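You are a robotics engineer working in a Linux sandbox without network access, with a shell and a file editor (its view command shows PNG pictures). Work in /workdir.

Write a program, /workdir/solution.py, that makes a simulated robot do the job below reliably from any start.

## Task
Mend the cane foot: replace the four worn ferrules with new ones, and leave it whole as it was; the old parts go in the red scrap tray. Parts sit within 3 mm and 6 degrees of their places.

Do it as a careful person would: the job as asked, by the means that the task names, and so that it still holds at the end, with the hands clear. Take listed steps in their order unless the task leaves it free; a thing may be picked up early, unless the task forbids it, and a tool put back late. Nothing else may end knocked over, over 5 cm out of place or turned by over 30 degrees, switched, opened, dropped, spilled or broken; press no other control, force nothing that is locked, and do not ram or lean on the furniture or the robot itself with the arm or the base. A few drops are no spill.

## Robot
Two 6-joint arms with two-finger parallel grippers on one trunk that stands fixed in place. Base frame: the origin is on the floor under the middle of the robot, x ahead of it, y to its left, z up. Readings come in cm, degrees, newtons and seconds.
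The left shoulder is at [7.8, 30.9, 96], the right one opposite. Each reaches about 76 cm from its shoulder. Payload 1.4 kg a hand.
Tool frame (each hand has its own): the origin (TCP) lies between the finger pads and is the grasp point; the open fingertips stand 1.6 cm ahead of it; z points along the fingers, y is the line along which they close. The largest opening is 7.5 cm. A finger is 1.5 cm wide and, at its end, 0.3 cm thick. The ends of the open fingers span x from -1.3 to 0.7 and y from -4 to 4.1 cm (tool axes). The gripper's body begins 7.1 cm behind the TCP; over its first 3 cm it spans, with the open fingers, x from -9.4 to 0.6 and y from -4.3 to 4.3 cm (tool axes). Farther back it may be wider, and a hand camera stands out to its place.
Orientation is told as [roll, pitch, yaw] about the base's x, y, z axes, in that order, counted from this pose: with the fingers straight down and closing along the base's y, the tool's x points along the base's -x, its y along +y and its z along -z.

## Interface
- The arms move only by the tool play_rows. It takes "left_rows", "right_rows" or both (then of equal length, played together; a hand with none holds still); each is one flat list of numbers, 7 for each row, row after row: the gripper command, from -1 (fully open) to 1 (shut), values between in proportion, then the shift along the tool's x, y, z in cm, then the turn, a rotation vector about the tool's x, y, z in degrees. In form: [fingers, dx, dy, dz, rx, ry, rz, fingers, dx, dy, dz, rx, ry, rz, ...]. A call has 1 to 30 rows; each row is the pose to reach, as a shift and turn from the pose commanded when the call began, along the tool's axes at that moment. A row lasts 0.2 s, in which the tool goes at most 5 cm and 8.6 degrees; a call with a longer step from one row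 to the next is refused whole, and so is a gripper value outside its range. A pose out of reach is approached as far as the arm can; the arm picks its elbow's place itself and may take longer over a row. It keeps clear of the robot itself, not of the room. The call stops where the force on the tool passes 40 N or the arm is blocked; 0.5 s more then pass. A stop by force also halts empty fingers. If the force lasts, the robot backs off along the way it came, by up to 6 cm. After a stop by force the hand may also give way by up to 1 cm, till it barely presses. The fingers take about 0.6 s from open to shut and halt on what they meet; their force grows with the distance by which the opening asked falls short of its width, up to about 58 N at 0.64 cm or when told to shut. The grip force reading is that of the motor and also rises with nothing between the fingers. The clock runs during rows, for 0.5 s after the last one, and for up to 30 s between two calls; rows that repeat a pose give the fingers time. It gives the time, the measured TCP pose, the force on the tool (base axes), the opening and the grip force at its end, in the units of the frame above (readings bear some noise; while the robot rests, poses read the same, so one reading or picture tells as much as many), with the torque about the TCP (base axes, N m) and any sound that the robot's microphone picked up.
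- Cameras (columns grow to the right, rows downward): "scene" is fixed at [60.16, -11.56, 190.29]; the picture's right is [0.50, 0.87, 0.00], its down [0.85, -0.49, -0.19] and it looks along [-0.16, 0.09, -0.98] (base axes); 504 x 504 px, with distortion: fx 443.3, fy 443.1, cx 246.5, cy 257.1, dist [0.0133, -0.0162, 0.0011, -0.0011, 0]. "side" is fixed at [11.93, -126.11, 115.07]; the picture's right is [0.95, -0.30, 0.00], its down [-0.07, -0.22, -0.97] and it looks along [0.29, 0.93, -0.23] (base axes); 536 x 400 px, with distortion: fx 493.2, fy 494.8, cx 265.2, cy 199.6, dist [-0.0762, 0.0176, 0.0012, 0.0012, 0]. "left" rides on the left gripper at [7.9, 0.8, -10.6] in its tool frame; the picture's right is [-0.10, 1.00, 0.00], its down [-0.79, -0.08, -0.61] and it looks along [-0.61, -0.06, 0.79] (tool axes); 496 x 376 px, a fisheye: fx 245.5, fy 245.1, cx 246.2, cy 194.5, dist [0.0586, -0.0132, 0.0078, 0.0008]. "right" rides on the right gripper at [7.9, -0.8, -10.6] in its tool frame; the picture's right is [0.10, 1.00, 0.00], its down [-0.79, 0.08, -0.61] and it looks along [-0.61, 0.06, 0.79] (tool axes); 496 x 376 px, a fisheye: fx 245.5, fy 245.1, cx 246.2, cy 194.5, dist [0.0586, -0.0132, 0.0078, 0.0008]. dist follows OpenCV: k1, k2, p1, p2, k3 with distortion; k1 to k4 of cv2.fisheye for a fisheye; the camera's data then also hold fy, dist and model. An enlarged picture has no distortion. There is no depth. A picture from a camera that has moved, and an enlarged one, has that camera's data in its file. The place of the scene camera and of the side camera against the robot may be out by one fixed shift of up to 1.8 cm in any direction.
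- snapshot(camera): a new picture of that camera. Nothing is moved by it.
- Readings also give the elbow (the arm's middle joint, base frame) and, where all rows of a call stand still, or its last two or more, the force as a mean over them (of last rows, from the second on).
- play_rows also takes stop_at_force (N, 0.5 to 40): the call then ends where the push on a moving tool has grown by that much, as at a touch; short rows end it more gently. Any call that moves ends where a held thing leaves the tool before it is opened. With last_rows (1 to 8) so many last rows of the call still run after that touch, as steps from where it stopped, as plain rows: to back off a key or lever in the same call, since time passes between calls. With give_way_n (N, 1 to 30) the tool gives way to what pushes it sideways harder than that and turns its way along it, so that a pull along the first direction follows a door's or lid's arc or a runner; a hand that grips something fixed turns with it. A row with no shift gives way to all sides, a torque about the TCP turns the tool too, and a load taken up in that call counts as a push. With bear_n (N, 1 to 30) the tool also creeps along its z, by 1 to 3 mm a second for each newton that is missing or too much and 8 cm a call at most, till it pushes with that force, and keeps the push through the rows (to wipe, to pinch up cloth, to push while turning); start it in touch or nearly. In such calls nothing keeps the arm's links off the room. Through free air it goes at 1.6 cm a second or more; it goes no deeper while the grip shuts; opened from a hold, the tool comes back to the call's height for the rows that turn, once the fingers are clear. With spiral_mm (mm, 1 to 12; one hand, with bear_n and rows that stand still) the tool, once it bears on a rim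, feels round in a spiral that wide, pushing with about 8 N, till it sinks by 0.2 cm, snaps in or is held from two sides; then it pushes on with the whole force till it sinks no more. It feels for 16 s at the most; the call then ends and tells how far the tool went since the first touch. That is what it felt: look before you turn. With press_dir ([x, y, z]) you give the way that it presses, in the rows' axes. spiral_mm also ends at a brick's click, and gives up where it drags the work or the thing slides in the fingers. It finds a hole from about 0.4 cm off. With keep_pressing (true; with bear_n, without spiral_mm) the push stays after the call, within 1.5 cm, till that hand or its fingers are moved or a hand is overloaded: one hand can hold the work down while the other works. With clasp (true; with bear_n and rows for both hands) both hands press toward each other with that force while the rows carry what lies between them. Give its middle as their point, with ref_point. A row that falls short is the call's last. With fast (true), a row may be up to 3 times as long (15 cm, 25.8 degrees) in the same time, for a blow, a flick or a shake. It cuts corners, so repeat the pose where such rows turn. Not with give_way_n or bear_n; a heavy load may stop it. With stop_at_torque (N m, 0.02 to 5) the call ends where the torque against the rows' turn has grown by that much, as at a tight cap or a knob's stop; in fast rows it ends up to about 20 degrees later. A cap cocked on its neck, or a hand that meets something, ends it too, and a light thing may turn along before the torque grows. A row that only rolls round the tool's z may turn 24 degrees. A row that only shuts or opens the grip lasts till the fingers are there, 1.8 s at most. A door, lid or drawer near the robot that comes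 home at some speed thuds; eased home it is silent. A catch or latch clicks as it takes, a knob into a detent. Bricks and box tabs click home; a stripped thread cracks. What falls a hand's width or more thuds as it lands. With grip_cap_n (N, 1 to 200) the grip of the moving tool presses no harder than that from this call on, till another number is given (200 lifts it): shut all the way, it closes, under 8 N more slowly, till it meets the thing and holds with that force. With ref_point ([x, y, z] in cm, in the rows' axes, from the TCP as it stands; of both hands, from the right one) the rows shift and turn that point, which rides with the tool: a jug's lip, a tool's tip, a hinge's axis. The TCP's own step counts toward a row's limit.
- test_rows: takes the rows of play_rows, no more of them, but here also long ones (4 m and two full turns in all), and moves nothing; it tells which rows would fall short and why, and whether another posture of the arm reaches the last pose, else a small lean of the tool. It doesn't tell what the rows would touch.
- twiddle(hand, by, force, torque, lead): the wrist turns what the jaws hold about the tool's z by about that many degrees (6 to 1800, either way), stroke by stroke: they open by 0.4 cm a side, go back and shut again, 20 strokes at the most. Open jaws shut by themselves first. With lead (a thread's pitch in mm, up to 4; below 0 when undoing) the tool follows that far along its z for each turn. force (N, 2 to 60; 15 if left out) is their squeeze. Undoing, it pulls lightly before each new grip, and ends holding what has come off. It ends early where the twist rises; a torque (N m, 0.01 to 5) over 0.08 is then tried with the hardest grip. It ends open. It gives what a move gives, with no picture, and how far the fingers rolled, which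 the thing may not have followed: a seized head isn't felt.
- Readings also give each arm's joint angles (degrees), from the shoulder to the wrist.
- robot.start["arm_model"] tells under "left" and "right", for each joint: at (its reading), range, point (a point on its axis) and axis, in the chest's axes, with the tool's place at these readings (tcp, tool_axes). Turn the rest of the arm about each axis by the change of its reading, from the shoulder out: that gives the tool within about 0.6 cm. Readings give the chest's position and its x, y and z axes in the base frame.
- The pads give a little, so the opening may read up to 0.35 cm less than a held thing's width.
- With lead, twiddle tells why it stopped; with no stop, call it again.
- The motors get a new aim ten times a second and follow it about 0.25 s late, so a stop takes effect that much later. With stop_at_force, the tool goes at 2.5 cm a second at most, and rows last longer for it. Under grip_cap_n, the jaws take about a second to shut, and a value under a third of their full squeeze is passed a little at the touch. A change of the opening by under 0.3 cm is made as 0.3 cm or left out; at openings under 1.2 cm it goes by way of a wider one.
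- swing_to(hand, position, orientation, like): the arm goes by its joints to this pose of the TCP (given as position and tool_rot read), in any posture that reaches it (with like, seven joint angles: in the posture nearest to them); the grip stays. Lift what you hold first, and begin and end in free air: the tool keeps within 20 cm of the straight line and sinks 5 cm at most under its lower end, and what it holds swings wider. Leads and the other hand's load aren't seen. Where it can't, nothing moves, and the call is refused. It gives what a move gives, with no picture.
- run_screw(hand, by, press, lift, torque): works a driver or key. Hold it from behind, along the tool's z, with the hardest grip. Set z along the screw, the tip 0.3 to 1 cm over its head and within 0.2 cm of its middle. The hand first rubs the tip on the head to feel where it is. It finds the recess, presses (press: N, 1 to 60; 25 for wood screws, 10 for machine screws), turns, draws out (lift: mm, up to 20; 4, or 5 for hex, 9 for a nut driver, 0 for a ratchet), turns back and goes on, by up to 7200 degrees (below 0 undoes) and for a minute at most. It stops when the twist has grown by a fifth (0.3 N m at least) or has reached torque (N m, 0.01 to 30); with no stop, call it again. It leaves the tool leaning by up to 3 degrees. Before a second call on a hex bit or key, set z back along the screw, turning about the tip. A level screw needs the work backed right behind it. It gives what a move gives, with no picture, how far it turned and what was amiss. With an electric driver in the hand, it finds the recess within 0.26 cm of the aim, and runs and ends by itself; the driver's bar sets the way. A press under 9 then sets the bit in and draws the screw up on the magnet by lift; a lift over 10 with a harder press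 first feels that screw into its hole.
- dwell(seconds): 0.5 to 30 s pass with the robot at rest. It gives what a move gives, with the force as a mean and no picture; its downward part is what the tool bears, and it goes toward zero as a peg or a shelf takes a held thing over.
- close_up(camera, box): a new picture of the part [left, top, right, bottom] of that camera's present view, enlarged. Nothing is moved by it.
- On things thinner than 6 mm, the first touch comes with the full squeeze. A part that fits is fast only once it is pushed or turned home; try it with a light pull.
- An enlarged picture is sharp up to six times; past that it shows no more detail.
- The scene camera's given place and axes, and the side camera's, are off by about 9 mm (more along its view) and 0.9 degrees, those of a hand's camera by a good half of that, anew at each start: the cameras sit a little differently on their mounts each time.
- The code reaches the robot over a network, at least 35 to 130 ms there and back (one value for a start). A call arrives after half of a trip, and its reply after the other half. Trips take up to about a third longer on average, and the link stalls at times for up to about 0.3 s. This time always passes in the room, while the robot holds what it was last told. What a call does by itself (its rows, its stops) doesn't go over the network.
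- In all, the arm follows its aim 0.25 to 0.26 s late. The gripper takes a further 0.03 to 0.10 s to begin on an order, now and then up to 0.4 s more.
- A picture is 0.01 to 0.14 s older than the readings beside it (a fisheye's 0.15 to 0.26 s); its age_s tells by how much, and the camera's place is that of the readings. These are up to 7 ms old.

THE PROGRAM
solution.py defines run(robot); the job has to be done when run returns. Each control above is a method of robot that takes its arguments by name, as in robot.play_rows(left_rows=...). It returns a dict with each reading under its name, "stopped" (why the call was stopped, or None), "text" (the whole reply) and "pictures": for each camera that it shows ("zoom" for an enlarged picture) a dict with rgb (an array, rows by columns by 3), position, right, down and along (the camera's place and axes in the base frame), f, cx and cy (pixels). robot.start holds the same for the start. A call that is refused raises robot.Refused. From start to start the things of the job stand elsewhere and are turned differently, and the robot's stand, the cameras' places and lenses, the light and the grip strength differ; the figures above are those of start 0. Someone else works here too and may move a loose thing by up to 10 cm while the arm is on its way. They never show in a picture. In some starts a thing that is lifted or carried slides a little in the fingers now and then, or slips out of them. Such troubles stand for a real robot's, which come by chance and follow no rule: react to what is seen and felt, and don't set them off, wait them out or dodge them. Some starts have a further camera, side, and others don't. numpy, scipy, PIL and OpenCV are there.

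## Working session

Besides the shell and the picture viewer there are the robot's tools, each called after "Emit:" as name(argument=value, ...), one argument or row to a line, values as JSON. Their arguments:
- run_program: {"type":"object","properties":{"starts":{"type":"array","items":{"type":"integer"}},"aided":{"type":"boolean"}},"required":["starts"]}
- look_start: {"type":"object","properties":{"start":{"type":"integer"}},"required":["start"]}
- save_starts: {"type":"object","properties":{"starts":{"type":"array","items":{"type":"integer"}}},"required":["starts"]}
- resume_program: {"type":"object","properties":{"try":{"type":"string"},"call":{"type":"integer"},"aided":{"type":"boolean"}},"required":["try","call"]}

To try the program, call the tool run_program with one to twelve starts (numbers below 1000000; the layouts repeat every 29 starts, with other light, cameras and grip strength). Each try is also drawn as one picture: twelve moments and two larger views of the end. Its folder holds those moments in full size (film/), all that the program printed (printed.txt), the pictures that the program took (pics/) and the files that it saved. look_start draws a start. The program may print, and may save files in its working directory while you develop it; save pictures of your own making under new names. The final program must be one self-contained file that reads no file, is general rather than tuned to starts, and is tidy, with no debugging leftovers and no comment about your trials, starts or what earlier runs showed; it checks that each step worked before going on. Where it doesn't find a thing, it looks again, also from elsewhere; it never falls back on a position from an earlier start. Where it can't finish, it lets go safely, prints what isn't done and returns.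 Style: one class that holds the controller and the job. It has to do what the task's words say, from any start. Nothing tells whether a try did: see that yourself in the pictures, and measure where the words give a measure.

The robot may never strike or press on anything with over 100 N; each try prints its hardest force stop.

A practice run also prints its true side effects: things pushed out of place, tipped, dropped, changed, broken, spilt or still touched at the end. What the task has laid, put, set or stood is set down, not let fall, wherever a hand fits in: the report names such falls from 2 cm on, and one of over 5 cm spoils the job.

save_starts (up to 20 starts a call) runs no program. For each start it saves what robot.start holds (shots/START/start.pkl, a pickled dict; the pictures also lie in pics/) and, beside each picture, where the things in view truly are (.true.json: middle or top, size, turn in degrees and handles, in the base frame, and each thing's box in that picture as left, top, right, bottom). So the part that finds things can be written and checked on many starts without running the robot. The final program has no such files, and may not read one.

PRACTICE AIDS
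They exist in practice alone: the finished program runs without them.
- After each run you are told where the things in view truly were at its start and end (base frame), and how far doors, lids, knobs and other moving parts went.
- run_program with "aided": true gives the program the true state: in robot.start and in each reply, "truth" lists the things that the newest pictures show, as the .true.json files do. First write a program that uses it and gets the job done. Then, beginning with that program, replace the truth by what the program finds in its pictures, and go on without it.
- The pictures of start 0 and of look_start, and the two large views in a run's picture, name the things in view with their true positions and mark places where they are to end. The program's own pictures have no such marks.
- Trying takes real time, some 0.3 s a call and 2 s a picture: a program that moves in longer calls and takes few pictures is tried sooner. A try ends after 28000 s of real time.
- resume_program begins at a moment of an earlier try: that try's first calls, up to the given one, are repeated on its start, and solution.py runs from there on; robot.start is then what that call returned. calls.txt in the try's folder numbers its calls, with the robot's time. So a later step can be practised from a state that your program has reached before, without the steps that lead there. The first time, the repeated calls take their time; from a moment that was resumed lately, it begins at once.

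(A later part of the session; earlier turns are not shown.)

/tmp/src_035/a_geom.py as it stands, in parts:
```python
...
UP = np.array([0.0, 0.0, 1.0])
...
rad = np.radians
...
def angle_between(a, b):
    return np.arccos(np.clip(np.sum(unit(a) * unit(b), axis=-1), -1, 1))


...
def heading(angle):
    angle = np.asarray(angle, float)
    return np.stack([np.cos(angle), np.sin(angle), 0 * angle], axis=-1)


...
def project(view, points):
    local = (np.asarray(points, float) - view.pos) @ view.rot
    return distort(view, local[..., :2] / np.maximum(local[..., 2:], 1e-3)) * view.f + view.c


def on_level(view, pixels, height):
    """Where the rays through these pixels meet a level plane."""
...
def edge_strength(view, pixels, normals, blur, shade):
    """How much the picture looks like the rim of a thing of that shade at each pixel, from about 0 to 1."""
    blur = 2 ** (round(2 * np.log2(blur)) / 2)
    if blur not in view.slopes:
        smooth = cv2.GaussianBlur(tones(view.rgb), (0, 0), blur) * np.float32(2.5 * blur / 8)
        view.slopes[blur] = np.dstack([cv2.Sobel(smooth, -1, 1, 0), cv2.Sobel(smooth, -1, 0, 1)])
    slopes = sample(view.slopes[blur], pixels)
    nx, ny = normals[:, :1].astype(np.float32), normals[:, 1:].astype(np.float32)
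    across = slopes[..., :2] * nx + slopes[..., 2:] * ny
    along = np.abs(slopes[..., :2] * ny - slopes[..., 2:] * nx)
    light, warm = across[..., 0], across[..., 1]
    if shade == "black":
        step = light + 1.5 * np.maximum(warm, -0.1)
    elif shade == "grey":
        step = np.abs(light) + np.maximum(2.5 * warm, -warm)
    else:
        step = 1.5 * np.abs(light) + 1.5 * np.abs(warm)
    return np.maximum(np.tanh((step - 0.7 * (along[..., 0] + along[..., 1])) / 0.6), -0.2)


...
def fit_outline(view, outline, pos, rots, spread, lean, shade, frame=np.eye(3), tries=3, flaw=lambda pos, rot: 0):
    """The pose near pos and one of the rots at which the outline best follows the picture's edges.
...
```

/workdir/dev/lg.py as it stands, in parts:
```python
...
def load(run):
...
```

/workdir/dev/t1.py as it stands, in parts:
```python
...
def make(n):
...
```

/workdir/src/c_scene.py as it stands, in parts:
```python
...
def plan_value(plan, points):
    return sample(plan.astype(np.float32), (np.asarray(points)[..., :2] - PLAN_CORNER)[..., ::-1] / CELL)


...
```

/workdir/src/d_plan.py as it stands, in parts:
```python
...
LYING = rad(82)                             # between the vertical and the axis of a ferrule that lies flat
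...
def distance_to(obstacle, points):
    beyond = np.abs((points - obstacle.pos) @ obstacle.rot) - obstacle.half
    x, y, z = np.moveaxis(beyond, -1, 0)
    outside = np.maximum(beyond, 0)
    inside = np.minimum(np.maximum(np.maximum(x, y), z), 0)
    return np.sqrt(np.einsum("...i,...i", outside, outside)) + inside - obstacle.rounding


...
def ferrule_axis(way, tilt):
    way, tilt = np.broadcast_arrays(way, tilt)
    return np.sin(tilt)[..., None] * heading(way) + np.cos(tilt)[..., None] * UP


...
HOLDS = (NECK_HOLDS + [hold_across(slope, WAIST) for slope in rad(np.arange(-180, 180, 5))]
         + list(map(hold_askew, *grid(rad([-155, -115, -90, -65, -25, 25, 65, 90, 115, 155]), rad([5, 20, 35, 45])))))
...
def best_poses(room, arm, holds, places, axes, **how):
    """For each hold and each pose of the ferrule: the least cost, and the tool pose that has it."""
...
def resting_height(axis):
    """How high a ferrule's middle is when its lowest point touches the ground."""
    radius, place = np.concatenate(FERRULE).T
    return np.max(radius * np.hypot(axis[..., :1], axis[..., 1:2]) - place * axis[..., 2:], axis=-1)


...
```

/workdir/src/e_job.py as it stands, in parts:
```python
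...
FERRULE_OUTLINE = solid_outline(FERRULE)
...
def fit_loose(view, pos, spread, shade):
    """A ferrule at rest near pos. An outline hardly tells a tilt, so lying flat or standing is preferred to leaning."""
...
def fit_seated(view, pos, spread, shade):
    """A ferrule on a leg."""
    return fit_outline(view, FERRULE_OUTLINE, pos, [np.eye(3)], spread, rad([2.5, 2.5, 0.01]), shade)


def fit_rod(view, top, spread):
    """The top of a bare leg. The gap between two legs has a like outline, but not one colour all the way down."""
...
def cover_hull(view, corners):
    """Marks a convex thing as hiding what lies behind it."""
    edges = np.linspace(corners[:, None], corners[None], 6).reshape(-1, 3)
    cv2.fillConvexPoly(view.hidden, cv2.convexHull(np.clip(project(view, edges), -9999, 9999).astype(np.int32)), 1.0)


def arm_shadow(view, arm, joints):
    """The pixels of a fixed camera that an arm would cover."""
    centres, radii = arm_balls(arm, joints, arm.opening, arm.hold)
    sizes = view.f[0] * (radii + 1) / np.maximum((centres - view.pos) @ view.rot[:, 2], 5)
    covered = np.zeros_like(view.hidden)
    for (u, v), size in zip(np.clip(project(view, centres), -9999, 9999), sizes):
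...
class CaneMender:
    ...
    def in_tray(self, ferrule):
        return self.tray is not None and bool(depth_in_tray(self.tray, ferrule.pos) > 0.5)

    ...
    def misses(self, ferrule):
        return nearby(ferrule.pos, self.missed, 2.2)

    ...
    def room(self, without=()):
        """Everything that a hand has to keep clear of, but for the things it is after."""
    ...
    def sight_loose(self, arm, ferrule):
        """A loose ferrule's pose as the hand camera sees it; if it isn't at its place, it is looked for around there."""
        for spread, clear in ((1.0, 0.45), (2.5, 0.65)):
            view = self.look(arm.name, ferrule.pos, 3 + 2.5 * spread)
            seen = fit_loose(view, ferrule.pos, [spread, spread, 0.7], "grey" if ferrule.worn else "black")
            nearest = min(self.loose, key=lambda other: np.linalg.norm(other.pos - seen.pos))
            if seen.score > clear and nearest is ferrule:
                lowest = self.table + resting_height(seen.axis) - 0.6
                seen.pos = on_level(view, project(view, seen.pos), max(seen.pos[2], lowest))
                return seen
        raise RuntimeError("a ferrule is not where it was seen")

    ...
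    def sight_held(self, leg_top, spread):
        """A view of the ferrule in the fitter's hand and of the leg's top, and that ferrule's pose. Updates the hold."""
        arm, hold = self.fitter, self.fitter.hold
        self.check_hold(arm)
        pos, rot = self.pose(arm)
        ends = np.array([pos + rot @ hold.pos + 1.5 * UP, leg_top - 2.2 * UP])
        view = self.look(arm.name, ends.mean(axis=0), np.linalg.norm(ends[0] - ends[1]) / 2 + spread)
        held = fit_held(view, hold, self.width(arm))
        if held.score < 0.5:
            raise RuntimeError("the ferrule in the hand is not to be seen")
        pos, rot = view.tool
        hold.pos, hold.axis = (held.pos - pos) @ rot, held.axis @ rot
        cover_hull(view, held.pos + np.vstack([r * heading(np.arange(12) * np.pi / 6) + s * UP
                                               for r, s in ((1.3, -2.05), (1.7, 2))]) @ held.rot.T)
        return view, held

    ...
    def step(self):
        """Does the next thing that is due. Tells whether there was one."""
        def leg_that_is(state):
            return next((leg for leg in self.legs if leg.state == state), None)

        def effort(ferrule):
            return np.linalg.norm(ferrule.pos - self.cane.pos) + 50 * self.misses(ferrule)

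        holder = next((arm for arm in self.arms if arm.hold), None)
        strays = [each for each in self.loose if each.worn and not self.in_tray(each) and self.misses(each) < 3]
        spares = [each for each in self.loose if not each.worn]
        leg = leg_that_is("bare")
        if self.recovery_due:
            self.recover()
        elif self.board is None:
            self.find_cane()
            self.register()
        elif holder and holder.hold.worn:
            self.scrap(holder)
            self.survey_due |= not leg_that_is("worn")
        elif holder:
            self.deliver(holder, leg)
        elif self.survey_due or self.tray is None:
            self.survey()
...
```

```bash
cd /workdir; cat dev/mock.py; cat dev/dbg.py
```

```text
import sys,pickle,time,importlib.util,os,io,contextlib
os.environ['OMP_NUM_THREADS']=os.environ['OPENBLAS_NUM_THREADS']='1'
sys.path.insert(0,'/workdir/src');sys.path.insert(0,'/workdir/dev')
from e_job import *
from sum import truth
cv2.setNumThreads(1)
ANG=np.linspace(0,2*np.pi,32,endpoint=False)
def ringpts(rings): return np.concatenate([r*heading(ANG)+s*UP for r,s in rings])
def boxpts(c,h,R=np.eye(3)): return np.asarray(c)+np.c_[tuple(grid(*[[-x,x] for x in h]))]@R.T
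class Mock:
    mock=1
    class Refused(Exception): pass
    def __init__(s,n,seed=0,trouble=0):
        s.rng=g=np.random.default_rng(n*100+seed);s.trouble=trouble
        d=pickle.load(open(f'/workdir/shots/{n%29}/start.pkl','rb'));T=truth(n%29);s.d=d;s.t=0;s.notes=[]
        W=[t for t in T if t['name']=='worn ferrule'];s.legs=np.array([t['centre'] for t in W],float);s.cane=s.legs.mean(0)*[1,1,0]+74*UP;s.cyaw=rad(W[0]['yaw']+90)
        s.f=[Record(pos=p.copy(),axis=UP.copy(),worn=True,leg=k,fast=True,by=None) for k,p in enumerate(s.legs)]
        for t in T:
            if t['name']=='new ferrule': s.f.append(Record(pos=np.array(t['centre'],float),axis=ferrule_axis(g.uniform(0,6.3),rad(t['tilt'])),worn=False,leg=None,fast=False,by=None))
        t=[t for t in T if t['name']=='red scrap tray'][0];s.tray=np.r_[t['top'][:2],74.];s.tyaw=rad(t['yaw']+90)
        s.tray[:2]+=eval(os.environ.get('TRAY','0,0'))
        B=[t for t in T if t['name']=='peg board'];s.board=np.r_[B[0]['centre'][:2] if B else (60.5,33),74.];s.byaw=rad(B[0]['yaw']) if B else 0.
        s.arm={}
        for h in HANDS:
            a=arm_geometry(d,h);a.q=inverse(a,*read_pose(d,h))[0];a.cmd=read_pose(d,h);a.w=7.49;a.held=None;a.F=np.zeros(3)
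            a.fr=FRICTION*g.uniform(.7,1.4,6);a.sag=rad(.25)*g.normal(size=6);a.off=rad([.3,.5,.5,1,1,1.5])*g.normal(size=6)
            v=view_of(d['pictures'][h]);p,R=a.cmd;a.mount=((v.pos-p)@R,R.T@v.rot);a.tm=(a.mount[0]+.3*g.normal(size=3),turn(rad(.4)*g.normal(size=3))@a.mount[1]);s.arm[h]=a
        v=view_of(d['pictures']['scene']);s.sc=(v.pos+g.normal(size=3)*1.1,turn(rad(.5)*g.normal(size=3))@v.rot)
        s.start={**d,'pictures':{c:s.pic(c) for c in('scene','left','right')}};s.mingap=(9,)
    def true(s,a,q=None): return forward(a,(a.q if q is None else q)+a.off)
    def pic(s,c,box=None):
        P=dict(s.d['pictures'][c]);v=view_of(P)
        if c=='scene': v.pos,v.rot=s.sc
        else:
            a=s.arm[c];p,R=forward(a,a.q);G=R@a.mount[1];P.update(position=p+R@a.mount[0],right=G[:,0],down=G[:,1],along=G[:,2])
            p,R=s.true(a);v.pos,v.rot=p+R@a.tm[0],R@a.tm[1]
        H,W=v.rgb.shape[:2]
        if box is not None:
            z=Record(**vars(v));z.pos=np.zeros(3);z.rot=np.eye(3);xy=on_level(z,np.array([box[:2],box[2:]],float),1.)[:,:2]
            f=W/np.abs(xy[1]-xy[0]).max();cc=W/2-f*xy.mean(0);v.f=np.array([f,f]);v.c=cc;v.model=None;H=W
            P.update(f=f,cx=cc[0],cy=cc[1]);[P.pop(k,0) for k in('fy','dist','model')]
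        S=2;im=np.zeros((H*S,W*S,3),np.uint8);im[:]=(85,52,28)
        def hull(pts,col):
            pts=np.asarray(pts,float);l=(pts-v.pos)@v.rot;pts=pts[l[:,2]>.25*np.linalg.norm(l,axis=1)]
            if len(pts)>2: cv2.fillConvexPoly(im,cv2.convexHull((((project(v,pts)+.5)*S-.5)*8).clip(-2e5,2e5).astype(np.int32)),col,cv2.LINE_8,3)
        R=turn(s.cyaw*UP);o=s.cane+R@[-10.5,23,0] if abs(s.cyaw)<.1 else s.cane+R@[-10.5,23,0]
        if abs(s.cyaw)<.1: o[1]=-18 if s.cane[1]<-40 else -1
        for x in np.arange(2.5,60,5):
            for y in np.arange(-57.5,60,5): hull(boxpts(o+R@[x,y,0],[2.55,2.55,0],R),(215,155,92))
        c0=o+R@[41,10,0];hull(boxpts(c0,[8,20,0],R),(230,215,195))
        for x in(-5,-2,1,4):
            for y in range(-17,18,3): hull(c0+R@[x,y,0]+ringpts([(.5,0)]),(50,45,40))
        Rb=turn(s.byaw*UP);hull(boxpts(s.board,[6.5,6.5,0],Rb),(140,95,50));hull(boxpts(s.board+1.2*UP,[6.25,6.25,0],Rb),(190,130,72))
        Rt=turn(s.tyaw*UP);hull(boxpts(s.tray+1.75*UP,[10,7.5,1.75],Rt),(205,72,52))
        items=[(s.board+Rb@p+2*UP,s.board+Rb@p+ringpts([(.65,1.2),(.65,2.6)]),(140,95,50)) for p in PEG_PLACES]
        hull(boxpts(s.cane+1.9*UP,[3.7,5.2,1.9],R),(70,62,58))
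        for L in s.legs:
            e=np.r_[L[:2],79.6];F=frame_along(unit(e-s.cane-4.6*UP));hull(np.vstack([q+ringpts([(.8,0)])@F.T for q in(e,s.cane+4.6*UP)]),(110,62,28))
        for k,L in enumerate(s.legs):
            far=L+unit(L-v.pos)*.5
            items+=[(far,L+ringpts([(.8,-4.8),(.8,.8)]),(95,52,24)),(L+unit(L-v.pos)*.49,L+ringpts([(.72,.8)]),(175,110,55))]
        for f in s.f:
            F=frame_along(f.axis);col=(150,135,120) if f.worn else (45,42,42)
            items+=[(f.pos,f.pos+ringpts(r)@F.T,col) for r in FERRULE]
            if f.worn and (v.pos-f.pos)@f.axis>2: items+=[(f.pos,f.pos+ringpts([(r,2)])@F.T,c_) for r,c_ in((1.45,(185,168,150)),(.95,(135,120,105)),(.42,(235,220,200)))]
        for h,a in s.arm.items():
            p,R=s.true(a);fg=np.vstack([FINGER_EDGE,[[.7,0,-3.8]]])+[0,a.w/2,0]
            if h==c: items+=[(p+(.6*R[:,2] if a.held else -3*R[:,2])-R[:,0],p+(fg*[1,k,1])@R.T,(30,26,24)) for k in(1,-1)]+[(v.pos,p+boxpts([-4.4,0,-7],[5,5.5,3])@R.T,(30,26,24))]
            elif c=='scene':
                cs,rs=arm_balls(a,a.q+a.off,a.w);items+=[(x,x+ringpts([(r*.8,0)]),(70,68,66)) for x,r in zip(cs,rs)]
        for _,pts,col in sorted(items,key=lambda i:-np.linalg.norm(i[0]-v.pos)): hull(pts,col)
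        im=cv2.GaussianBlur(cv2.resize(im,(W,H),interpolation=cv2.INTER_AREA),(0,0),.6)
        P['rgb']=np.clip(im+s.rng.normal(size=im.shape)*2,0,255).astype(np.uint8)
        if os.environ.get('PICS'): s.npic=getattr(s,'npic',0)+1;cv2.imwrite(f'/tmp/mock_{s.npic:03d}.png',P['rgb'][...,::-1])
        return P
    def snapshot(s,camera): return {'pictures':{camera:s.pic(camera)}}
    def close_up(s,camera,box): return {'pictures':{'zoom':s.pic(camera,box)}}
    def drop(s,f,scatter=0):
        f.by=None
        if f.leg is not None:
            f.pos=np.r_[s.legs[f.leg][:2],84.4 if f.fast else min(f.pos[2],84.9)];f.axis=UP.copy();return
        z=f.pos[2]-resting_height(f.axis)-74
        if z>2 or z<-.8: s.notes.append(f'fall {z:.1f}')
        f.pos=f.pos+np.r_[s.rng.normal(size=2)*scatter,0]
        if abs(f.axis[2])<.8 or scatter: f.axis=ferrule_axis(np.arctan2(f.axis[1],f.axis[0])+s.rng.normal()*(.05+scatter),rad(82))
        else: f.axis=UP*np.sign(f.axis[2])
        if scatter:
            f.pos[0]=max(f.pos[0],41) if abs(s.cyaw)<.1 else f.pos[0]
            while np.linalg.norm((f.pos-s.cane)[:2])<14: f.pos[:2]+=unit((f.pos-s.cane)[:2]+[2,0])
        f.pos[2]=74+resting_height(f.axis)
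    def play_rows(s,grip_cap_n=None,bear_n=None,press_dir=None,**k):
        (h,rows),=k.items();h=h[:-5];a=s.arm[h];rows=np.array(rows).reshape(-1,7);p0,R0=a.cmd;stopped=None;assert len(rows)<=30
        st=np.diff(np.vstack([np.zeros(7),rows]),axis=0);Rr=turn(rad(np.vstack([np.zeros(3),rows[:,4:]])))
        if np.linalg.norm(st[:,1:4],axis=1).max()>5 or np.degrees(np.linalg.norm(turn_vector(Rr[1:]@Rr[:-1].transpose(0,2,1)),axis=1)).max()>8.6: raise s.Refused('row too long')
        for r in rows:
            s.t+=.2;a.cmd=(p0+R0@r[1:4],R0@turn(rad(r[4:])));qc,m=inverse(a,*a.cmd)
            if m<-rad(2.5): s.notes.append(f'limit {np.degrees(m):.0f}')
            free=getattr(a,'free',a.q);want=qc-a.sag;new=np.clip(free,want-a.fr,want+a.fr);new=new+(np.abs(new-free)>1e-4)*rad(.1)*s.rng.normal(size=6);a.free=new;a.q=new;a.F=np.zeros(3)
            p,R=s.true(a);f=a.held
            if f:
                pos,ax=p+R@f.rel[0],R@f.rel[1];fix=np.zeros(3)
                if f.leg is None:
                    for i,L in enumerate(s.legs):
                        m_=pos-2*ax;e=np.linalg.norm((m_-L)[:2])
                        if e<1.8 and m_[2]<85.2:
                            if e<.2 and f.pos[2]-2>84.9-.6 and not f.worn: f.leg=i
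                            elif not f.worn: fix[2]=85.2-m_[2];s.notes.append(f'rim {e:.2f}')
                if f.leg is not None:
                    L=s.legs[f.leg];dz=pos[2]-84.4
                    fz=dz/(100*(forward(a,a.q+.01*strain(a,a.q,UP))[0]-forward(a,a.q)[0])[2])
                    if f.fast and fz>15: f.fast=False
                    if fz<-22 and not f.fast: f.fast=True;s.heard='heard: snap'
                    z=84.4 if f.fast else max(pos[2],84.9)
                    if z>87.2: f.leg=None
                    else: fix=np.r_[L[:2],z]-pos
                if fix.any(): a.q=inverse(a,p+fix,R)[0]-a.off;a.F=fix*10
                f.pos,f.axis=pos+fix,ax
                if s.trouble and f.leg is None and s.rng.random()<.006: s.notes.append('SLIP');s.drop(f,3);a.held=None;a.w=0.;stopped='the thing left the tool';break
            w=(1-r[0])*3.75
            if a.held:
                if w>a.w+.3: s.drop(a.held);a.held=None;a.w=w
            else:
                if w<a.w:
                    for f in s.f:
                        l=(f.pos-p)@R;ax=f.axis@R;end=abs(ax[1])>.7;wd=3.85 if end else 3.09
                        along=np.clip(-(l-PINCH)@ax,-1.6,1.6);c=l+(0 if end else along*ax)-PINCH
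                        if w<wd and abs(c[1])<1.5 and np.hypot(c[0],c[2])<1.3:
                            s.notes.append(f'g{c.round(1).tolist()}s{along:.1f}') if np.abs(c).max()>.7 else 0
                            ax=np.array([0,np.sign(ax[1]),0.]) if end else unit(ax*[1,0,1]);f.rel=(l*[1,0,1],ax);f.by=h;a.held=f;w=wd;break
                a.w=w
            if s.trouble and not getattr(s,'moved',0):
                for f in s.f:
                    if not f.worn and f.leg is None and not f.by and np.linalg.norm(f.pos-p)<14 and s.rng.random()<.2: s.moved=1;s.drop(f,4);s.notes.append('MOVED');break
            blocks=[block(s.cane+2*UP,[4,5.5,2],turn(s.cyaw*UP))]+[bar(L-4*UP,L+(1 if any(f.leg==i for f in s.f) else 0)*UP,1.5 if any(f.leg==i for f in s.f) else .8) for i,L in enumerate(s.legs)]
            cs,rs=arm_balls(a,a.q+a.off,a.w);rs=rs-.06*np.maximum(np.linalg.norm(cs-p,axis=1)-2,0).clip(0,15)
            far=np.linalg.norm(cs-p,axis=1)>4.5
            gp=min([((distance_to(b,cs)-rs)[far].min(),'cane') for b in blocks]+[((cs[:,2]-rs).min()-74,'table')])
            s.mingap=min(s.mingap,(round(float(gp[0]),2),gp[1],round(s.t)))
        return s.out(stopped)
    def swing_to(s,hand,position,orientation,like):
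        a=s.arm[hand];a.cmd=(np.array(position),Rotation.from_euler('xyz',orientation,degrees=True).as_matrix()@FINGERS_DOWN)
        return s.play_rows(**{hand+'_rows':[1 if a.held else 1-a.w/3.75,0,0,0,0,0,0]})
    def out(s,stopped):
        s.t+=.6;out={'stopped':stopped,'t':s.t,'text':s.__dict__.pop('heard','')}
        for h,a in s.arm.items():
            p,R=forward(a,a.q);out.update({h+'_position':p.round(2).tolist(),h+'_tool_rot':Rotation.from_matrix(R@FINGERS_DOWN).as_euler('xyz',degrees=True).round(1).tolist(),h+'_gripper_width':round(a.w,2),h+'_joint angles':[0]*7,h+'_force':a.F.round(1).tolist()})
        return out
if __name__=='__main__':
    trouble=int(os.environ.get('TROUBLE',0));seed=int(os.environ.get('SEED',0))
    for n in map(int,sys.argv[1:]):
        sp=importlib.util.spec_from_file_location('sol','/workdir/solution.py');m=importlib.util.module_from_spec(sp);sp.loader.exec_module(m)
        r=Mock(n,seed,trouble);t0=time.time();buf=io.StringIO()
        with contextlib.redirect_stdout(buf): m.run(r)
        txt=buf.getvalue();open(f'/tmp/mock_{n}.txt','w').write(txt)
        Rt=turn(r.tyaw*UP)
        print(n,'fitted',sum(f.fast and not f.worn for f in r.f),'scrap',sum(f.worn and (np.abs((f.pos-r.tray)@Rt)[:2]<TRAY_HALF-1.5).all() for f in r.f),'t %.0f'%r.t,'wall %.0f'%(time.time()-t0),'relays',txt.count('lay_down'),'gap',r.mingap,r.notes[:9],[l[9:] for l in txt.split('\n') if l.startswith('Trouble')][:4],txt.strip().split('\n')[-2] if 'Traceback' not in txt else txt[-600:],flush=True)
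# ---- development logging (not part of the final program)
import time as _time, pickle as _pickle, traceback as _tb
np.set_printoptions(suppress=True, linewidth=200, precision=2)
_LOG = []
_fit = fit_outline
_JOB = []
def _t():
    return _JOB[0].reading.get("t", 0) if _JOB else 0
def fit_outline(view, outline, pos, rots, spread, lean, shade, **k):
    r = _fit(view, outline, pos, rots, spread, lean, shade, **k)
    kind = "ferrule" if outline is FERRULE_OUTLINE else "rod" if outline is ROD_OUTLINE else "fingers"
    if kind == "ferrule" and len(rots) > 1: return r
    _LOG.append(("fit", getattr(view, "number", -1), kind, dict(pos=pos, rots=np.array(rots), spread=spread, lean=lean, shade=shade, frame=k.get("frame")), vars(r).copy()))
    print(f"      fit#{getattr(view, 'number', -1)} {kind} {r.score:.2f} at {r.pos} d {r.pos - pos} axis {r.axis}")
    return r
_fl = fit_loose
def fit_loose(view, pos, spread, shade):
    r = _fl(view, pos, spread, shade)
    _LOG.append(("fit", view.number, "ferrule", dict(pos=pos, spread=spread, shade=shade), vars(r).copy()))
    print(f"      loose#{view.number} {r.score:.2f} at {r.pos} d {r.pos - pos} axis {r.axis}"); return r
_ft, _wn, _tm = find_tray, looks_worn, tray_has_moved
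def find_tray(view, table, area):
    r = _ft(view, table, area); _LOG.append(("tray", getattr(view, "number", -1), table, vars(r).copy()))
    print(f"      tray#{getattr(view, 'number', -1)}", r); return r
def tray_has_moved(view, tray):
    r = _tm(view, tray); print("      tray moved", r); return r
class Logged(CaneMender):
    def __init__(self, robot):
        self.calls = 0
        super().__init__(robot)
        _JOB[:] = [self]
    def look(self, camera, point=None, radius=None):
        v = super().look(camera, point, radius)
        self.calls += 1
        v.number = self.calls
        d = {k: x for k, x in vars(v).items() if k not in ("slopes", "rgb", "hidden")}
        d["hidden"] = cv2.imencode(".png", v.hidden.astype(np.uint8))[1]
        _LOG.append(("view", self.calls, d, {a.name: a.joints for a in self.arms}, self.reading.get("truth")))
        return v
    def send(self, arm, aims, *more, **how):
        if _t() > 1100: raise TimeoutError("development cap")
        stopped = super().send(arm, aims, *more, **how); ok = not stopped
        self.calls += -(-len(aims) // 30)
        r = self.reading
        _LOG.append(("play", self.calls, arm.name, aims, arm.joints, {k: x for k, x in r.items() if k not in ("pictures", "text")}))
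        heard = [l for l in self.told.split("\n") if "sound" in l or "heard" in l or "click" in l or "thud" in l]
        if not ok or heard: print("      STOP" if not ok else "      HEARD", self.calls, stopped, heard)
        return stopped
    def stay(self, arm):
        super().stay(arm); self.calls += 1
    def follow(self, arm, stretches, pace=1.0, touch=False, **o):
        ok = super().follow(arm, stretches, pace, touch, **o)
        p, R = forward(arm, np.array(stretches[-1][-1])); q, S = self.pose(arm)
        print(f"    {self.calls} t{_t():.0f} {arm.name[0]} at {q} t {np.degrees(np.arcsin(-S[2, 0])):.0f} az {np.degrees(np.arctan2(-S[0, 1], S[1, 1])):.0f} miss {q - p} F {self.reading[arm.name + '_force']} w {self.width(arm)}" + (" touch" if touch else ""))
        return ok
def _wrap(name):
    def method(self, *a, **k):
        t0 = _time.process_time()
        print(f"{name} #{self.calls} t{_t():.0f}", *[x.pos for x in a if hasattr(x, "pos")])
        r = getattr(CaneMender, name)(self, *a, **k)
        if name == "survey": print("   loose", [(f.pos.round(1).tolist(), "worn" if f.worn else "new") for f in self.loose], "tray", self.tray and self.tray.pos, "board", self.board.pos)
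        if name == "register": print("   shift", self.scene_shift, "cane", self.cane.pos, "tray", self.tray)
        if name == "plan_pick": print("   ->", r[0].name, "hold", r[1].pos, r[1].axis, f"cpu {_time.process_time() - t0:.1f}")
        return r
    setattr(Logged, name, method)
for _n in "find_cane register survey seize pull_off scrap fetch plan_pick lay_down put_on press_home recover".split(): _wrap(_n)
def run(robot):
    import io, contextlib, re
    t0 = _time.time()
    buf = io.StringIO()
    with contextlib.redirect_stdout(buf):
        try:
            Logged(robot).run()
        except Exception:
            print(_tb.format_exc())
        print(f"END calls {_JOB[0].calls} t {_t():.0f} cpu {_time.process_time():.0f} wall {_time.time() - t0:.0f}")
    text = buf.getvalue()
    if type(robot).__name__ == "Mock":
        print(text, end="")
    else:
        _pickle.dump(_LOG, open("log.pkl", "wb"))
        open("trace.txt", "w").write(text)
        print("; ".join(l[:70] for l in text.split("\n") if re.match("Trouble|Not done|END|Traceback|.*Error", l))[-420:])
```

```bash
cd /workdir; cat dev/lg.py; cp -r src /tmp/src_pre36
```

```text
import sys,pickle,glob
sys.path.insert(0,'/workdir/src');sys.path.insert(0,'/workdir/dev')
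from e_job import *
import e_job
from vis import draw,sheet,label
def load(run):
    L=pickle.load(open(f'/workdir/runs/{run}/log.pkl','rb'))
    V={};files=sorted((f for f in glob.glob(f'/workdir/runs/{run}/pics/*.png') if '/000_' not in f),key=lambda f:int(f.split('/')[-1].split('_')[0]))
    for e in L:
        if e[0]=='view':
            d=dict(e[2]);d['rgb']=cv2.imread(files[len(V)])[...,::-1].copy();d['hidden']=cv2.imdecode(d['hidden'],0).astype(np.float32);d['slopes']={}
            V[e[1]]=Record(**d,joints=e[3],truth=e[4])
    F=[Record(n=e[1],kind=e[2],args=e[3],**e[4]) for e in L if e[0]=='fit']
    P=[e for e in L if e[0]=='play']
    return V,F,P
def outline_of(f): return FERRULE_OUTLINE if f.kind=='ferrule' else ROD_OUTLINE
def show(V,F,ns,size=320,gamma=.7,plain=False):
    ims=[]
    for n in ns:
        v=V[n];fs=[f for f in F if f.n==n]
        im=draw(v,[] if plain else [(outline_of(f),f.pos,f.rot,(0,255,0) if f.kind=='ferrule' else (0,255,255)) for f in fs],size/v.rgb.shape[1],gamma)
        ims.append(label(im,f'{n} '+' '.join(f'{f.score:.2f}' for f in fs)))
    return ims
if __name__=='__main__':
    ims=[];size=int(sys.argv[2])
    for a in sys.argv[3:]:
        if '_' in a: V,F,P=load(a)
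        else: ims+=show(V,F,[abs(int(a))],size,plain=a[0]=='-')
    sheet(ims,int(sys.argv[1]))
```

```bash
cd /workdir; python - <<'E'
import re
p='src/a_geom.py';s=open(p).read()
s=s.replace("""        view.slopes[blur] = np.dstack([cv2.Sobel(smooth, -1, 1, 0), cv2.Sobel(smooth, -1, 0, 1)])
""","""        slopes = np.dstack([cv2.Sobel(smooth, -1, 1, 0), cv2.Sobel(smooth, -1, 0, 1)])
        view.slopes[blur] = slopes * (1 - view.hidden[..., None])
""")
open(p,'w').write(s)
p='src/e_job.py';s=open(p).read()
s=s.replace("""    cv2.fillConvexPoly(view.hidden, cv2.convexHull(np.clip(project(view, edges), -9999, 9999).astype(np.int32)), 1.0)
""","""    cv2.fillConvexPoly(view.hidden, cv2.convexHull(np.clip(project(view, edges), -9999, 9999).astype(np.int32)), 1.0)
    view.slopes.clear()


def cover_ferrule(view, ferrule):
    rims = [radius * heading(np.arange(12) * np.pi / 6) + place * UP for radius, place in ((1.3, -2.05), (1.7, 2))]
    cover_hull(view, ferrule.pos + np.vstack(rims) @ ferrule.rot.T)
""")
s=s.replace("""        cover_hull(view, held.pos + np.vstack([r * heading(np.arange(12) * np.pi / 6) + s * UP
                                               for r, s in ((1.3, -2.05), (1.7, 2))]) @ held.rot.T)
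""","""        cover_ferrule(view, held)
""")
s=s.replace("""            seen = fit_loose(view, ferrule.pos, [spread, spread, 0.7], "grey" if ferrule.worn else "black")
            nearest = min(self.loose, key=lambda other: np.linalg.norm(other.pos - seen.pos))
            if seen.score > clear and nearest is ferrule:
                lowest = self.table + resting_height(seen.axis) - 0.6
                seen.pos = on_level(view, project(view, seen.pos), max(seen.pos[2], lowest))
                return seen
""","""            for _ in self.loose:
                seen = fit_loose(view, ferrule.pos, [spread, spread, 0.7], "grey" if ferrule.worn else "black")
                if seen.score < clear:
                    break
                if min(self.loose, key=lambda other: np.linalg.norm(other.pos - seen.pos)) is ferrule:
                    lowest = self.table + resting_height(seen.axis) - 0.6
                    seen.pos = on_level(view, project(view, seen.pos), max(seen.pos[2], lowest))
                    return seen
                cover_ferrule(view, seen)   # that is a neighbour
""")
s=s.replace("""        strays = [each for each in self.loose if each.worn and not self.in_tray(each) and self.misses(each) < 3]
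        spares = [each for each in self.loose if not each.worn]
        leg = leg_that_is("bare")
""","""        leg = leg_that_is("bare")
        spares = [each for each in self.loose if not each.worn]
        strays = [each for each in self.loose if each.worn and not self.in_tray(each)
                  and self.misses(each) < (2 if leg and spares else 5)]
""")
open(p,'w').write(s)
E
cat > dev/t14.py <<'E'
# replay logged fits with the present code
import sys,glob
sys.path.insert(0,'/workdir/dev')
from lg import *
np.set_printoptions(suppress=True,precision=2,linewidth=200)
rows=[]
for run in sys.argv[1:]:
    V,F,P=load(run)
    byn={}
    for f in F:
        if f.n not in V or V[f.n].camera=='scene': continue
        v=V[f.n];a=f.args
        if f.kind=='rod':
            held=[g for g in F if g.n==f.n and g.kind=='ferrule' and g.args.get('frame') is not None]
            if held:
                best=None
                for g in held:
                    if best is None or g.score>best.score+.05: best=g
                cover_ferrule(v,best)
            r=fit_rod(v,a['pos'],a['spread']);kind='rod'
        elif 'rots' not in a: r=fit_loose(v,a['pos'],a['spread'],a['shade']);kind='loose'
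        elif a.get('frame') is not None: r=fit_outline(v,FERRULE_OUTLINE,a['pos'],a['rots'],a['spread'],a['lean'],a['shade'],frame=a['frame']);kind='held'
        elif len(a['rots'])==1 and np.ndim(a['spread'])==0: r=fit_seated(v,a['pos'],a['spread'],a['shade']);kind='seated'
        else: continue
        d=np.linalg.norm(r.pos-f.pos);an=np.degrees(angle_between(r.axis,f.axis))
        rows.append((kind,d,an,r.score-f.score))
        if d>.3 or abs(r.score-f.score)>.1 or an>8: print(run,f.n,kind,f'{f.score:.2f}->{r.score:.2f} d {d:.2f} ang {an:.0f}',flush=True)
for k in('rod','loose','held','seated'):
    x=np.array([r[1:] for r in rows if r[0]==k]);print(k,len(x),'median',np.median(x,0),'p90',np.percentile(np.abs(x),90,axis=0),'mean dscore',x[:,2].mean().round(4))
E
export OMP_NUM_THREADS=1 OPENBLAS_NUM_THREADS=1
(timeout 550 python dev/t14.py 035_start{61,62,63,64,65,66} > /tmp/a.txt 2>&1 &); timeout 550 python dev/t14.py 035_start{70,73,86,91,102,131} > /tmp/b.txt 2>&1; sleep 5; cat /tmp/a.txt /tmp/b.txt
```

```text
035_start62 291 loose 0.33->0.32 d 1.60 ang 18
035_start62 301 loose 0.49->0.48 d 0.81 ang 2
035_start62 399 loose 0.34->0.36 d 0.63 ang 19
035_start62 449 loose 0.31->0.31 d 1.17 ang 0
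035_start70 95 held 0.48->0.20 d 0.72 ang 8
035_start70 104 held 0.39->0.38 d 0.35 ang 7
035_start91 123 loose 0.23->0.32 d 9.49 ang 99
035_start91 148 loose 0.00->0.36 d 6.79 ang 48
035_start91 173 loose 0.17->0.33 d 15.45 ang 98
035_start91 278 rod 0.77->0.74 d 0.35 ang 2
035_start91 280 rod 0.77->0.73 d 0.33 ang 1
035_start102 201 held 0.52->0.46 d 0.12 ang 8
035_start102 201 held 0.52->0.52 d 0.36 ang 1
035_start102 204 held 0.51->0.40 d 0.41 ang 13
035_start102 204 held 0.68->0.49 d 0.18 ang 7
035_start102 206 held 0.64->0.43 d 0.24 ang 7
035_start131 279 held 0.65->0.72 d 0.52 ang 2
035_start131 281 held 0.69->0.45 d 0.68 ang 3
035_start131 281 held 0.70->0.67 d 0.55 ang 17
035_start131 398 loose 0.51->0.39 d 2.69 ang 164
035_start131 399 loose 0.55->0.53 d 0.18 ang 163
```

```bash
sleep 120; cat /tmp/a.txt /tmp/b.txt; ps aux | grep t14 | head
```

```text
035_start62 291 loose 0.33->0.32 d 1.60 ang 18
035_start62 301 loose 0.49->0.48 d 0.81 ang 2
035_start62 399 loose 0.34->0.36 d 0.63 ang 19
035_start62 449 loose 0.31->0.31 d 1.17 ang 0
035_start70 95 held 0.48->0.20 d 0.72 ang 8
035_start70 104 held 0.39->0.38 d 0.35 ang 7
035_start91 123 loose 0.23->0.32 d 9.49 ang 99
035_start91 148 loose 0.00->0.36 d 6.79 ang 48
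035_start91 173 loose 0.17->0.33 d 15.45 ang 98
035_start91 278 rod 0.77->0.74 d 0.35 ang 2
035_start91 280 rod 0.77->0.73 d 0.33 ang 1
035_start102 201 held 0.52->0.46 d 0.12 ang 8
035_start102 201 held 0.52->0.52 d 0.36 ang 1
035_start102 204 held 0.51->0.40 d 0.41 ang 13
035_start102 204 held 0.68->0.49 d 0.18 ang 7
035_start102 206 held 0.64->0.43 d 0.24 ang 7
035_start131 279 held 0.65->0.72 d 0.52 ang 2
035_start131 281 held 0.69->0.45 d 0.68 ang 3
035_start131 281 held 0.70->0.67 d 0.55 ang 17
035_start131 398 loose 0.51->0.39 d 2.69 ang 164
035_start131 399 loose 0.55->0.53 d 0.18 ang 163
agent    11382  0.0  0.0   4320  2648 ?        S    20:04   0:00 grep t14
```

```bash
cd /workdir; cp /tmp/src_pre36/a_geom.py src/a_geom.py; python - <<'E'
p='src/e_job.py';s=open(p).read()
s=s.replace("""    view.slopes.clear()

""","""
""",1)
s=s.replace("""                cover_ferrule(view, seen)   # that is a neighbour
""","""                cover_ferrule(view, seen)   # that is a neighbour: paint it out
                view.rgb, view.slopes = cv2.inpaint(view.rgb, view.hidden.astype(np.uint8), 3, cv2.INPAINT_TELEA), {}
""")
open(p,'w').write(s)
E
sed -n 66,82p src/e_job.py; python dev/build.py dbg; (TROUBLE=1 SEED=1 timeout 560 python dev/mock.py 15 > /tmp/a.txt 2>&1 &) ; grep -n "fetch\|Trouble\|loose \[" /tmp/mock_3.txt | tail -22 | cut -c1-250; cat > dev/t15.py <<'E'
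# where on the table can a lying new ferrule not be picked up?
import sys,time
sys.path.insert(0,'dev')
from t1 import *
n=int(sys.argv[1]);j=make(n)
for l in j.legs: l.state='bare'
j.legs[0].state=j.legs[1].state='done'
rng=np.random.default_rng(0)
j.loose=[]
print('cane',j.cane.pos,'legs',[l.pos[:2] for l in j.legs],'board',j.board.pos,'tray',j.tray.pos)
holds=HOLDS[::2]
ways=rad([0,45,90,135,180,225,270,315])
xs=np.arange(*eval(sys.argv[2]));ys=np.arange(*eval(sys.argv[3]))
print('     '+''.join(f'{y:4.0f}' for y in ys[::-1]))
for x in xs[::-1]:
    row=''
    for y in ys[::-1]:
        p=np.array([x,y,75.4]);room=j.room()
        if plan_value(j.tabletop,p[None])[0]<0: row+='    ';continue
        if min(distance_to(b,p) for b in room.blocks if not b.soft)<1.0: row+='   #';continue
        c=np.min([best_poses(room,a,holds,np.tile(p,(8,1)),ferrule_axis(ways,LYING))[0].min(axis=0) for a in j.arms],axis=0)
        k=np.isinf(c).sum();row+=f'{k:4d}' if k else '   .'
    print(f'{x:4.0f} '+row,flush=True)
E
OMP_NUM_THREADS=1 timeout 560 python dev/t15.py 3 36,70,4 -42,0,4; cat /tmp/a.txt
```

```text
        lens.pos, lens.rot = (lens.pos - fit.pos) @ fit.rot, fit.rot.T @ lens.rot
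    return given, lens


def cover_hull(view, corners):
    """Marks a convex thing as hiding what lies behind it."""
    edges = np.linspace(corners[:, None], corners[None], 6).reshape(-1, 3)
    cv2.fillConvexPoly(view.hidden, cv2.convexHull(np.clip(project(view, edges), -9999, 9999).astype(np.int32)), 1.0)


def cover_ferrule(view, ferrule):
    rims = [radius * heading(np.arange(12) * np.pi / 6) + place * UP for radius, place in ((1.3, -2.05), (1.7, 2))]
    cover_hull(view, ferrule.pos + np.vstack(rims) @ ferrule.rot.T)


def arm_shadow(view, arm, joints):
    """The pixels of a fixed camera that an arm would cover."""
474:Trouble: no way to pick up a ferrule
523:   loose [([55.9, -10.3, 75.5], 'new'), ([57.0, -43.5, 76.0], 'worn'), ([51.9, -43.4, 76.0], 'worn'), ([48.6, -47.3, 76.0], 'worn'), ([46.8, -42.1, 76.0], 'worn')] tray [ 52.87 -44.48  74.01] board [49.67 27.33 74.01]
524:fetch #456 t559 [ 55.85 -10.26  75.48] [ 54.45 -14.42  84.41]
526:Trouble: no way to pick up a ferrule
576:   loose [([55.9, -10.3, 75.5], 'new'), ([51.9, -43.4, 76.0], 'worn'), ([57.0, -43.5, 76.0], 'worn'), ([48.6, -47.3, 76.0], 'worn'), ([46.8, -42.1, 76.0], 'worn')] tray [ 52.87 -44.48  74.01] board [50.   27.33 74.01]
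577:fetch #503 t586 [ 55.85 -10.25  75.48] [ 54.45 -14.42  84.41]
579:Trouble: no way to pick up a ferrule
629:   loose [([55.9, -10.3, 75.5], 'new'), ([57.0, -43.5, 76.0], 'worn'), ([51.9, -43.4, 76.0], 'worn'), ([48.6, -47.3, 76.0], 'worn'), ([46.8, -42.1, 76.0], 'worn')] tray [ 52.87 -44.48  74.01] board [50.   27.33 74.01]
630:fetch #551 t613 [ 55.85 -10.26  75.48] [ 54.45 -14.42  84.41]
632:Trouble: no way to pick up a ferrule
686:   loose [([55.9, -10.3, 75.5], 'new'), ([57.0, -43.5, 76.0], 'worn'), ([51.9, -43.4, 76.0], 'worn'), ([48.6, -47.3, 76.0], 'worn'), ([46.8, -42.1, 76.0], 'worn')] tray [ 52.86 -44.32  74.01] board [50.   27.33 74.01]
687:fetch #601 t640 [ 55.85 -10.26  75.48] [ 54.45 -14.42  84.41]
689:Trouble: no way to pick up a ferrule
740:   loose [([55.9, -10.3, 75.5], 'new'), ([51.9, -43.4, 76.0], 'worn'), ([57.0, -43.5, 76.0], 'worn'), ([48.6, -47.3, 76.0], 'worn'), ([46.8, -42.1, 76.0], 'worn')] tray [ 52.87 -44.48  74.01] board [50.   27.33 74.01]
741:fetch #651 t668 [ 55.85 -10.26  75.48] [ 54.45 -14.42  84.41]
743:Trouble: no way to pick up a ferrule
796:   loose [([55.9, -10.3, 75.5], 'new'), ([57.0, -43.5, 76.0], 'worn'), ([48.6, -47.3, 76.0], 'worn'), ([51.9, -43.4, 76.0], 'worn'), ([46.8, -42.1, 76.0], 'worn')] tray [ 52.86 -44.32  74.01] board [50.   27.33 74.01]
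797:fetch #704 t695 [ 55.85 -10.26  75.48] [ 54.45 -14.42  84.41]
799:Trouble: no way to pick up a ferrule
852:   loose [([55.9, -10.3, 75.5], 'new'), ([57.0, -43.5, 76.0], 'worn'), ([51.9, -43.4, 76.0], 'worn'), ([48.6, -47.3, 76.0], 'worn'), ([46.8, -42.1, 76.0], 'worn')] tray [ 52.87 -44.48  74.01] board [50.   27.33 74.01]
853:fetch #755 t722 [ 55.85 -10.26  75.48] [ 54.45 -14.42  84.41]
855:Trouble: no way to pick up a ferrule
cane [ 48.5 -23.   74. ] legs [array([ 42.5, -31.5]), array([ 42.5, -14.5]), array([ 54.5, -31.5]), array([ 54.5, -14.5])] board [49.6 27.6 74. ] tray [ 53.  -44.5  74. ]
       -2  -6 -10 -14 -18 -22 -26 -30 -34 -38 -42
  68    8   8   5   8   8   7   8   7   2   5   4
  64    4   .   3   2   7   6   6   2   .   .   8
  60    .   .   4   8   5   .   .   4   8   .   .
  56    .   .   3   8   8   6   8   8   4   1   .
  52    .   .   .   3   #   #   #   #   3   .   .
  48    .   .   .   5   #   #   #   #   7   .   .
  44    .   .   .   5   #   #   #   #   3   .   .
  40    .   .   .   1   6   .   6   3   2   .   .
  36                                             
```

```bash
cd /workdir; cat /tmp/a.txt; for f in runs/0{14,20,25,26,35}_*/trace.txt; do grep -nE "slipped|leaves|left the|thud" $f | head -4 | cut -c1-170 | sed "s|^|$(dirname $f | cut -d/ -f2) |"; done
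```

```text
020_start12 208:      STOP 160 stopped in row 1 (left hand): the held thing left the tool; the commanded pose is now the measured one []
020_start12 209:Trouble: the left arm was stopped in row 1 (left hand): the held thing left the tool; the commanded pose is now the measured one
020_start12 286:      STOP 226 stopped in row 4 (left hand): the held thing left the tool; the commanded pose is now the measured one []
020_start12 287:Trouble: the left arm was stopped in row 4 (left hand): the held thing left the tool; the commanded pose is now the measured one
025_start22 203:      STOP 167 stopped in row 6 (right hand): the held thing left the tool; the commanded pose is now the measured one []
025_start22 204:Trouble: the right arm was stopped in row 6 (right hand): the held thing left the tool; the commanded pose is now the measured one
025_start5 278:      STOP 231 stopped in row 5 (left hand): the held thing left the tool; the commanded pose is now the measured one []
026_start41 195:      STOP 156 stopped in row 4 (left hand): the held thing left the tool; the commanded pose is now the measured one []
026_start41 196:Trouble: the left arm was stopped in row 4 (left hand): the held thing left the tool; the commanded pose is now the measured one
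026_start44 87:      HEARD 70 None ['heard: thud, thud']
026_start44 88:      HEARD 71 None ['heard: thud']
026_start44 104:      HEARD 82 None ['heard: thud, thud']
026_start44 105:      HEARD 83 None ['heard: thud, thud']
035_start62 316:      STOP 256 stopped in row 5 (left hand): the held thing left the tool; the commanded pose is now the measured one []
035_start62 317:Trouble: the left arm was stopped in row 5 (left hand): the held thing left the tool; the commanded pose is now the measured one
035_start64 74:      STOP 62 stopped in row 8 (right hand): the held thing left the tool; the commanded pose is now the measured one ['heard: pop, thud, thud']
035_start64 77:Trouble: a ferrule has slipped out of the right hand
035_start86 115:      STOP 91 stopped in row 5 (right hand): the held thing left the tool; the commanded pose is now the measured one []
035_start86 116:Trouble: the right arm was stopped in row 5 (right hand): the held thing left the tool; the commanded pose is now the measured onegrep: runs/014_*/trace.txt: No such file or directory
```

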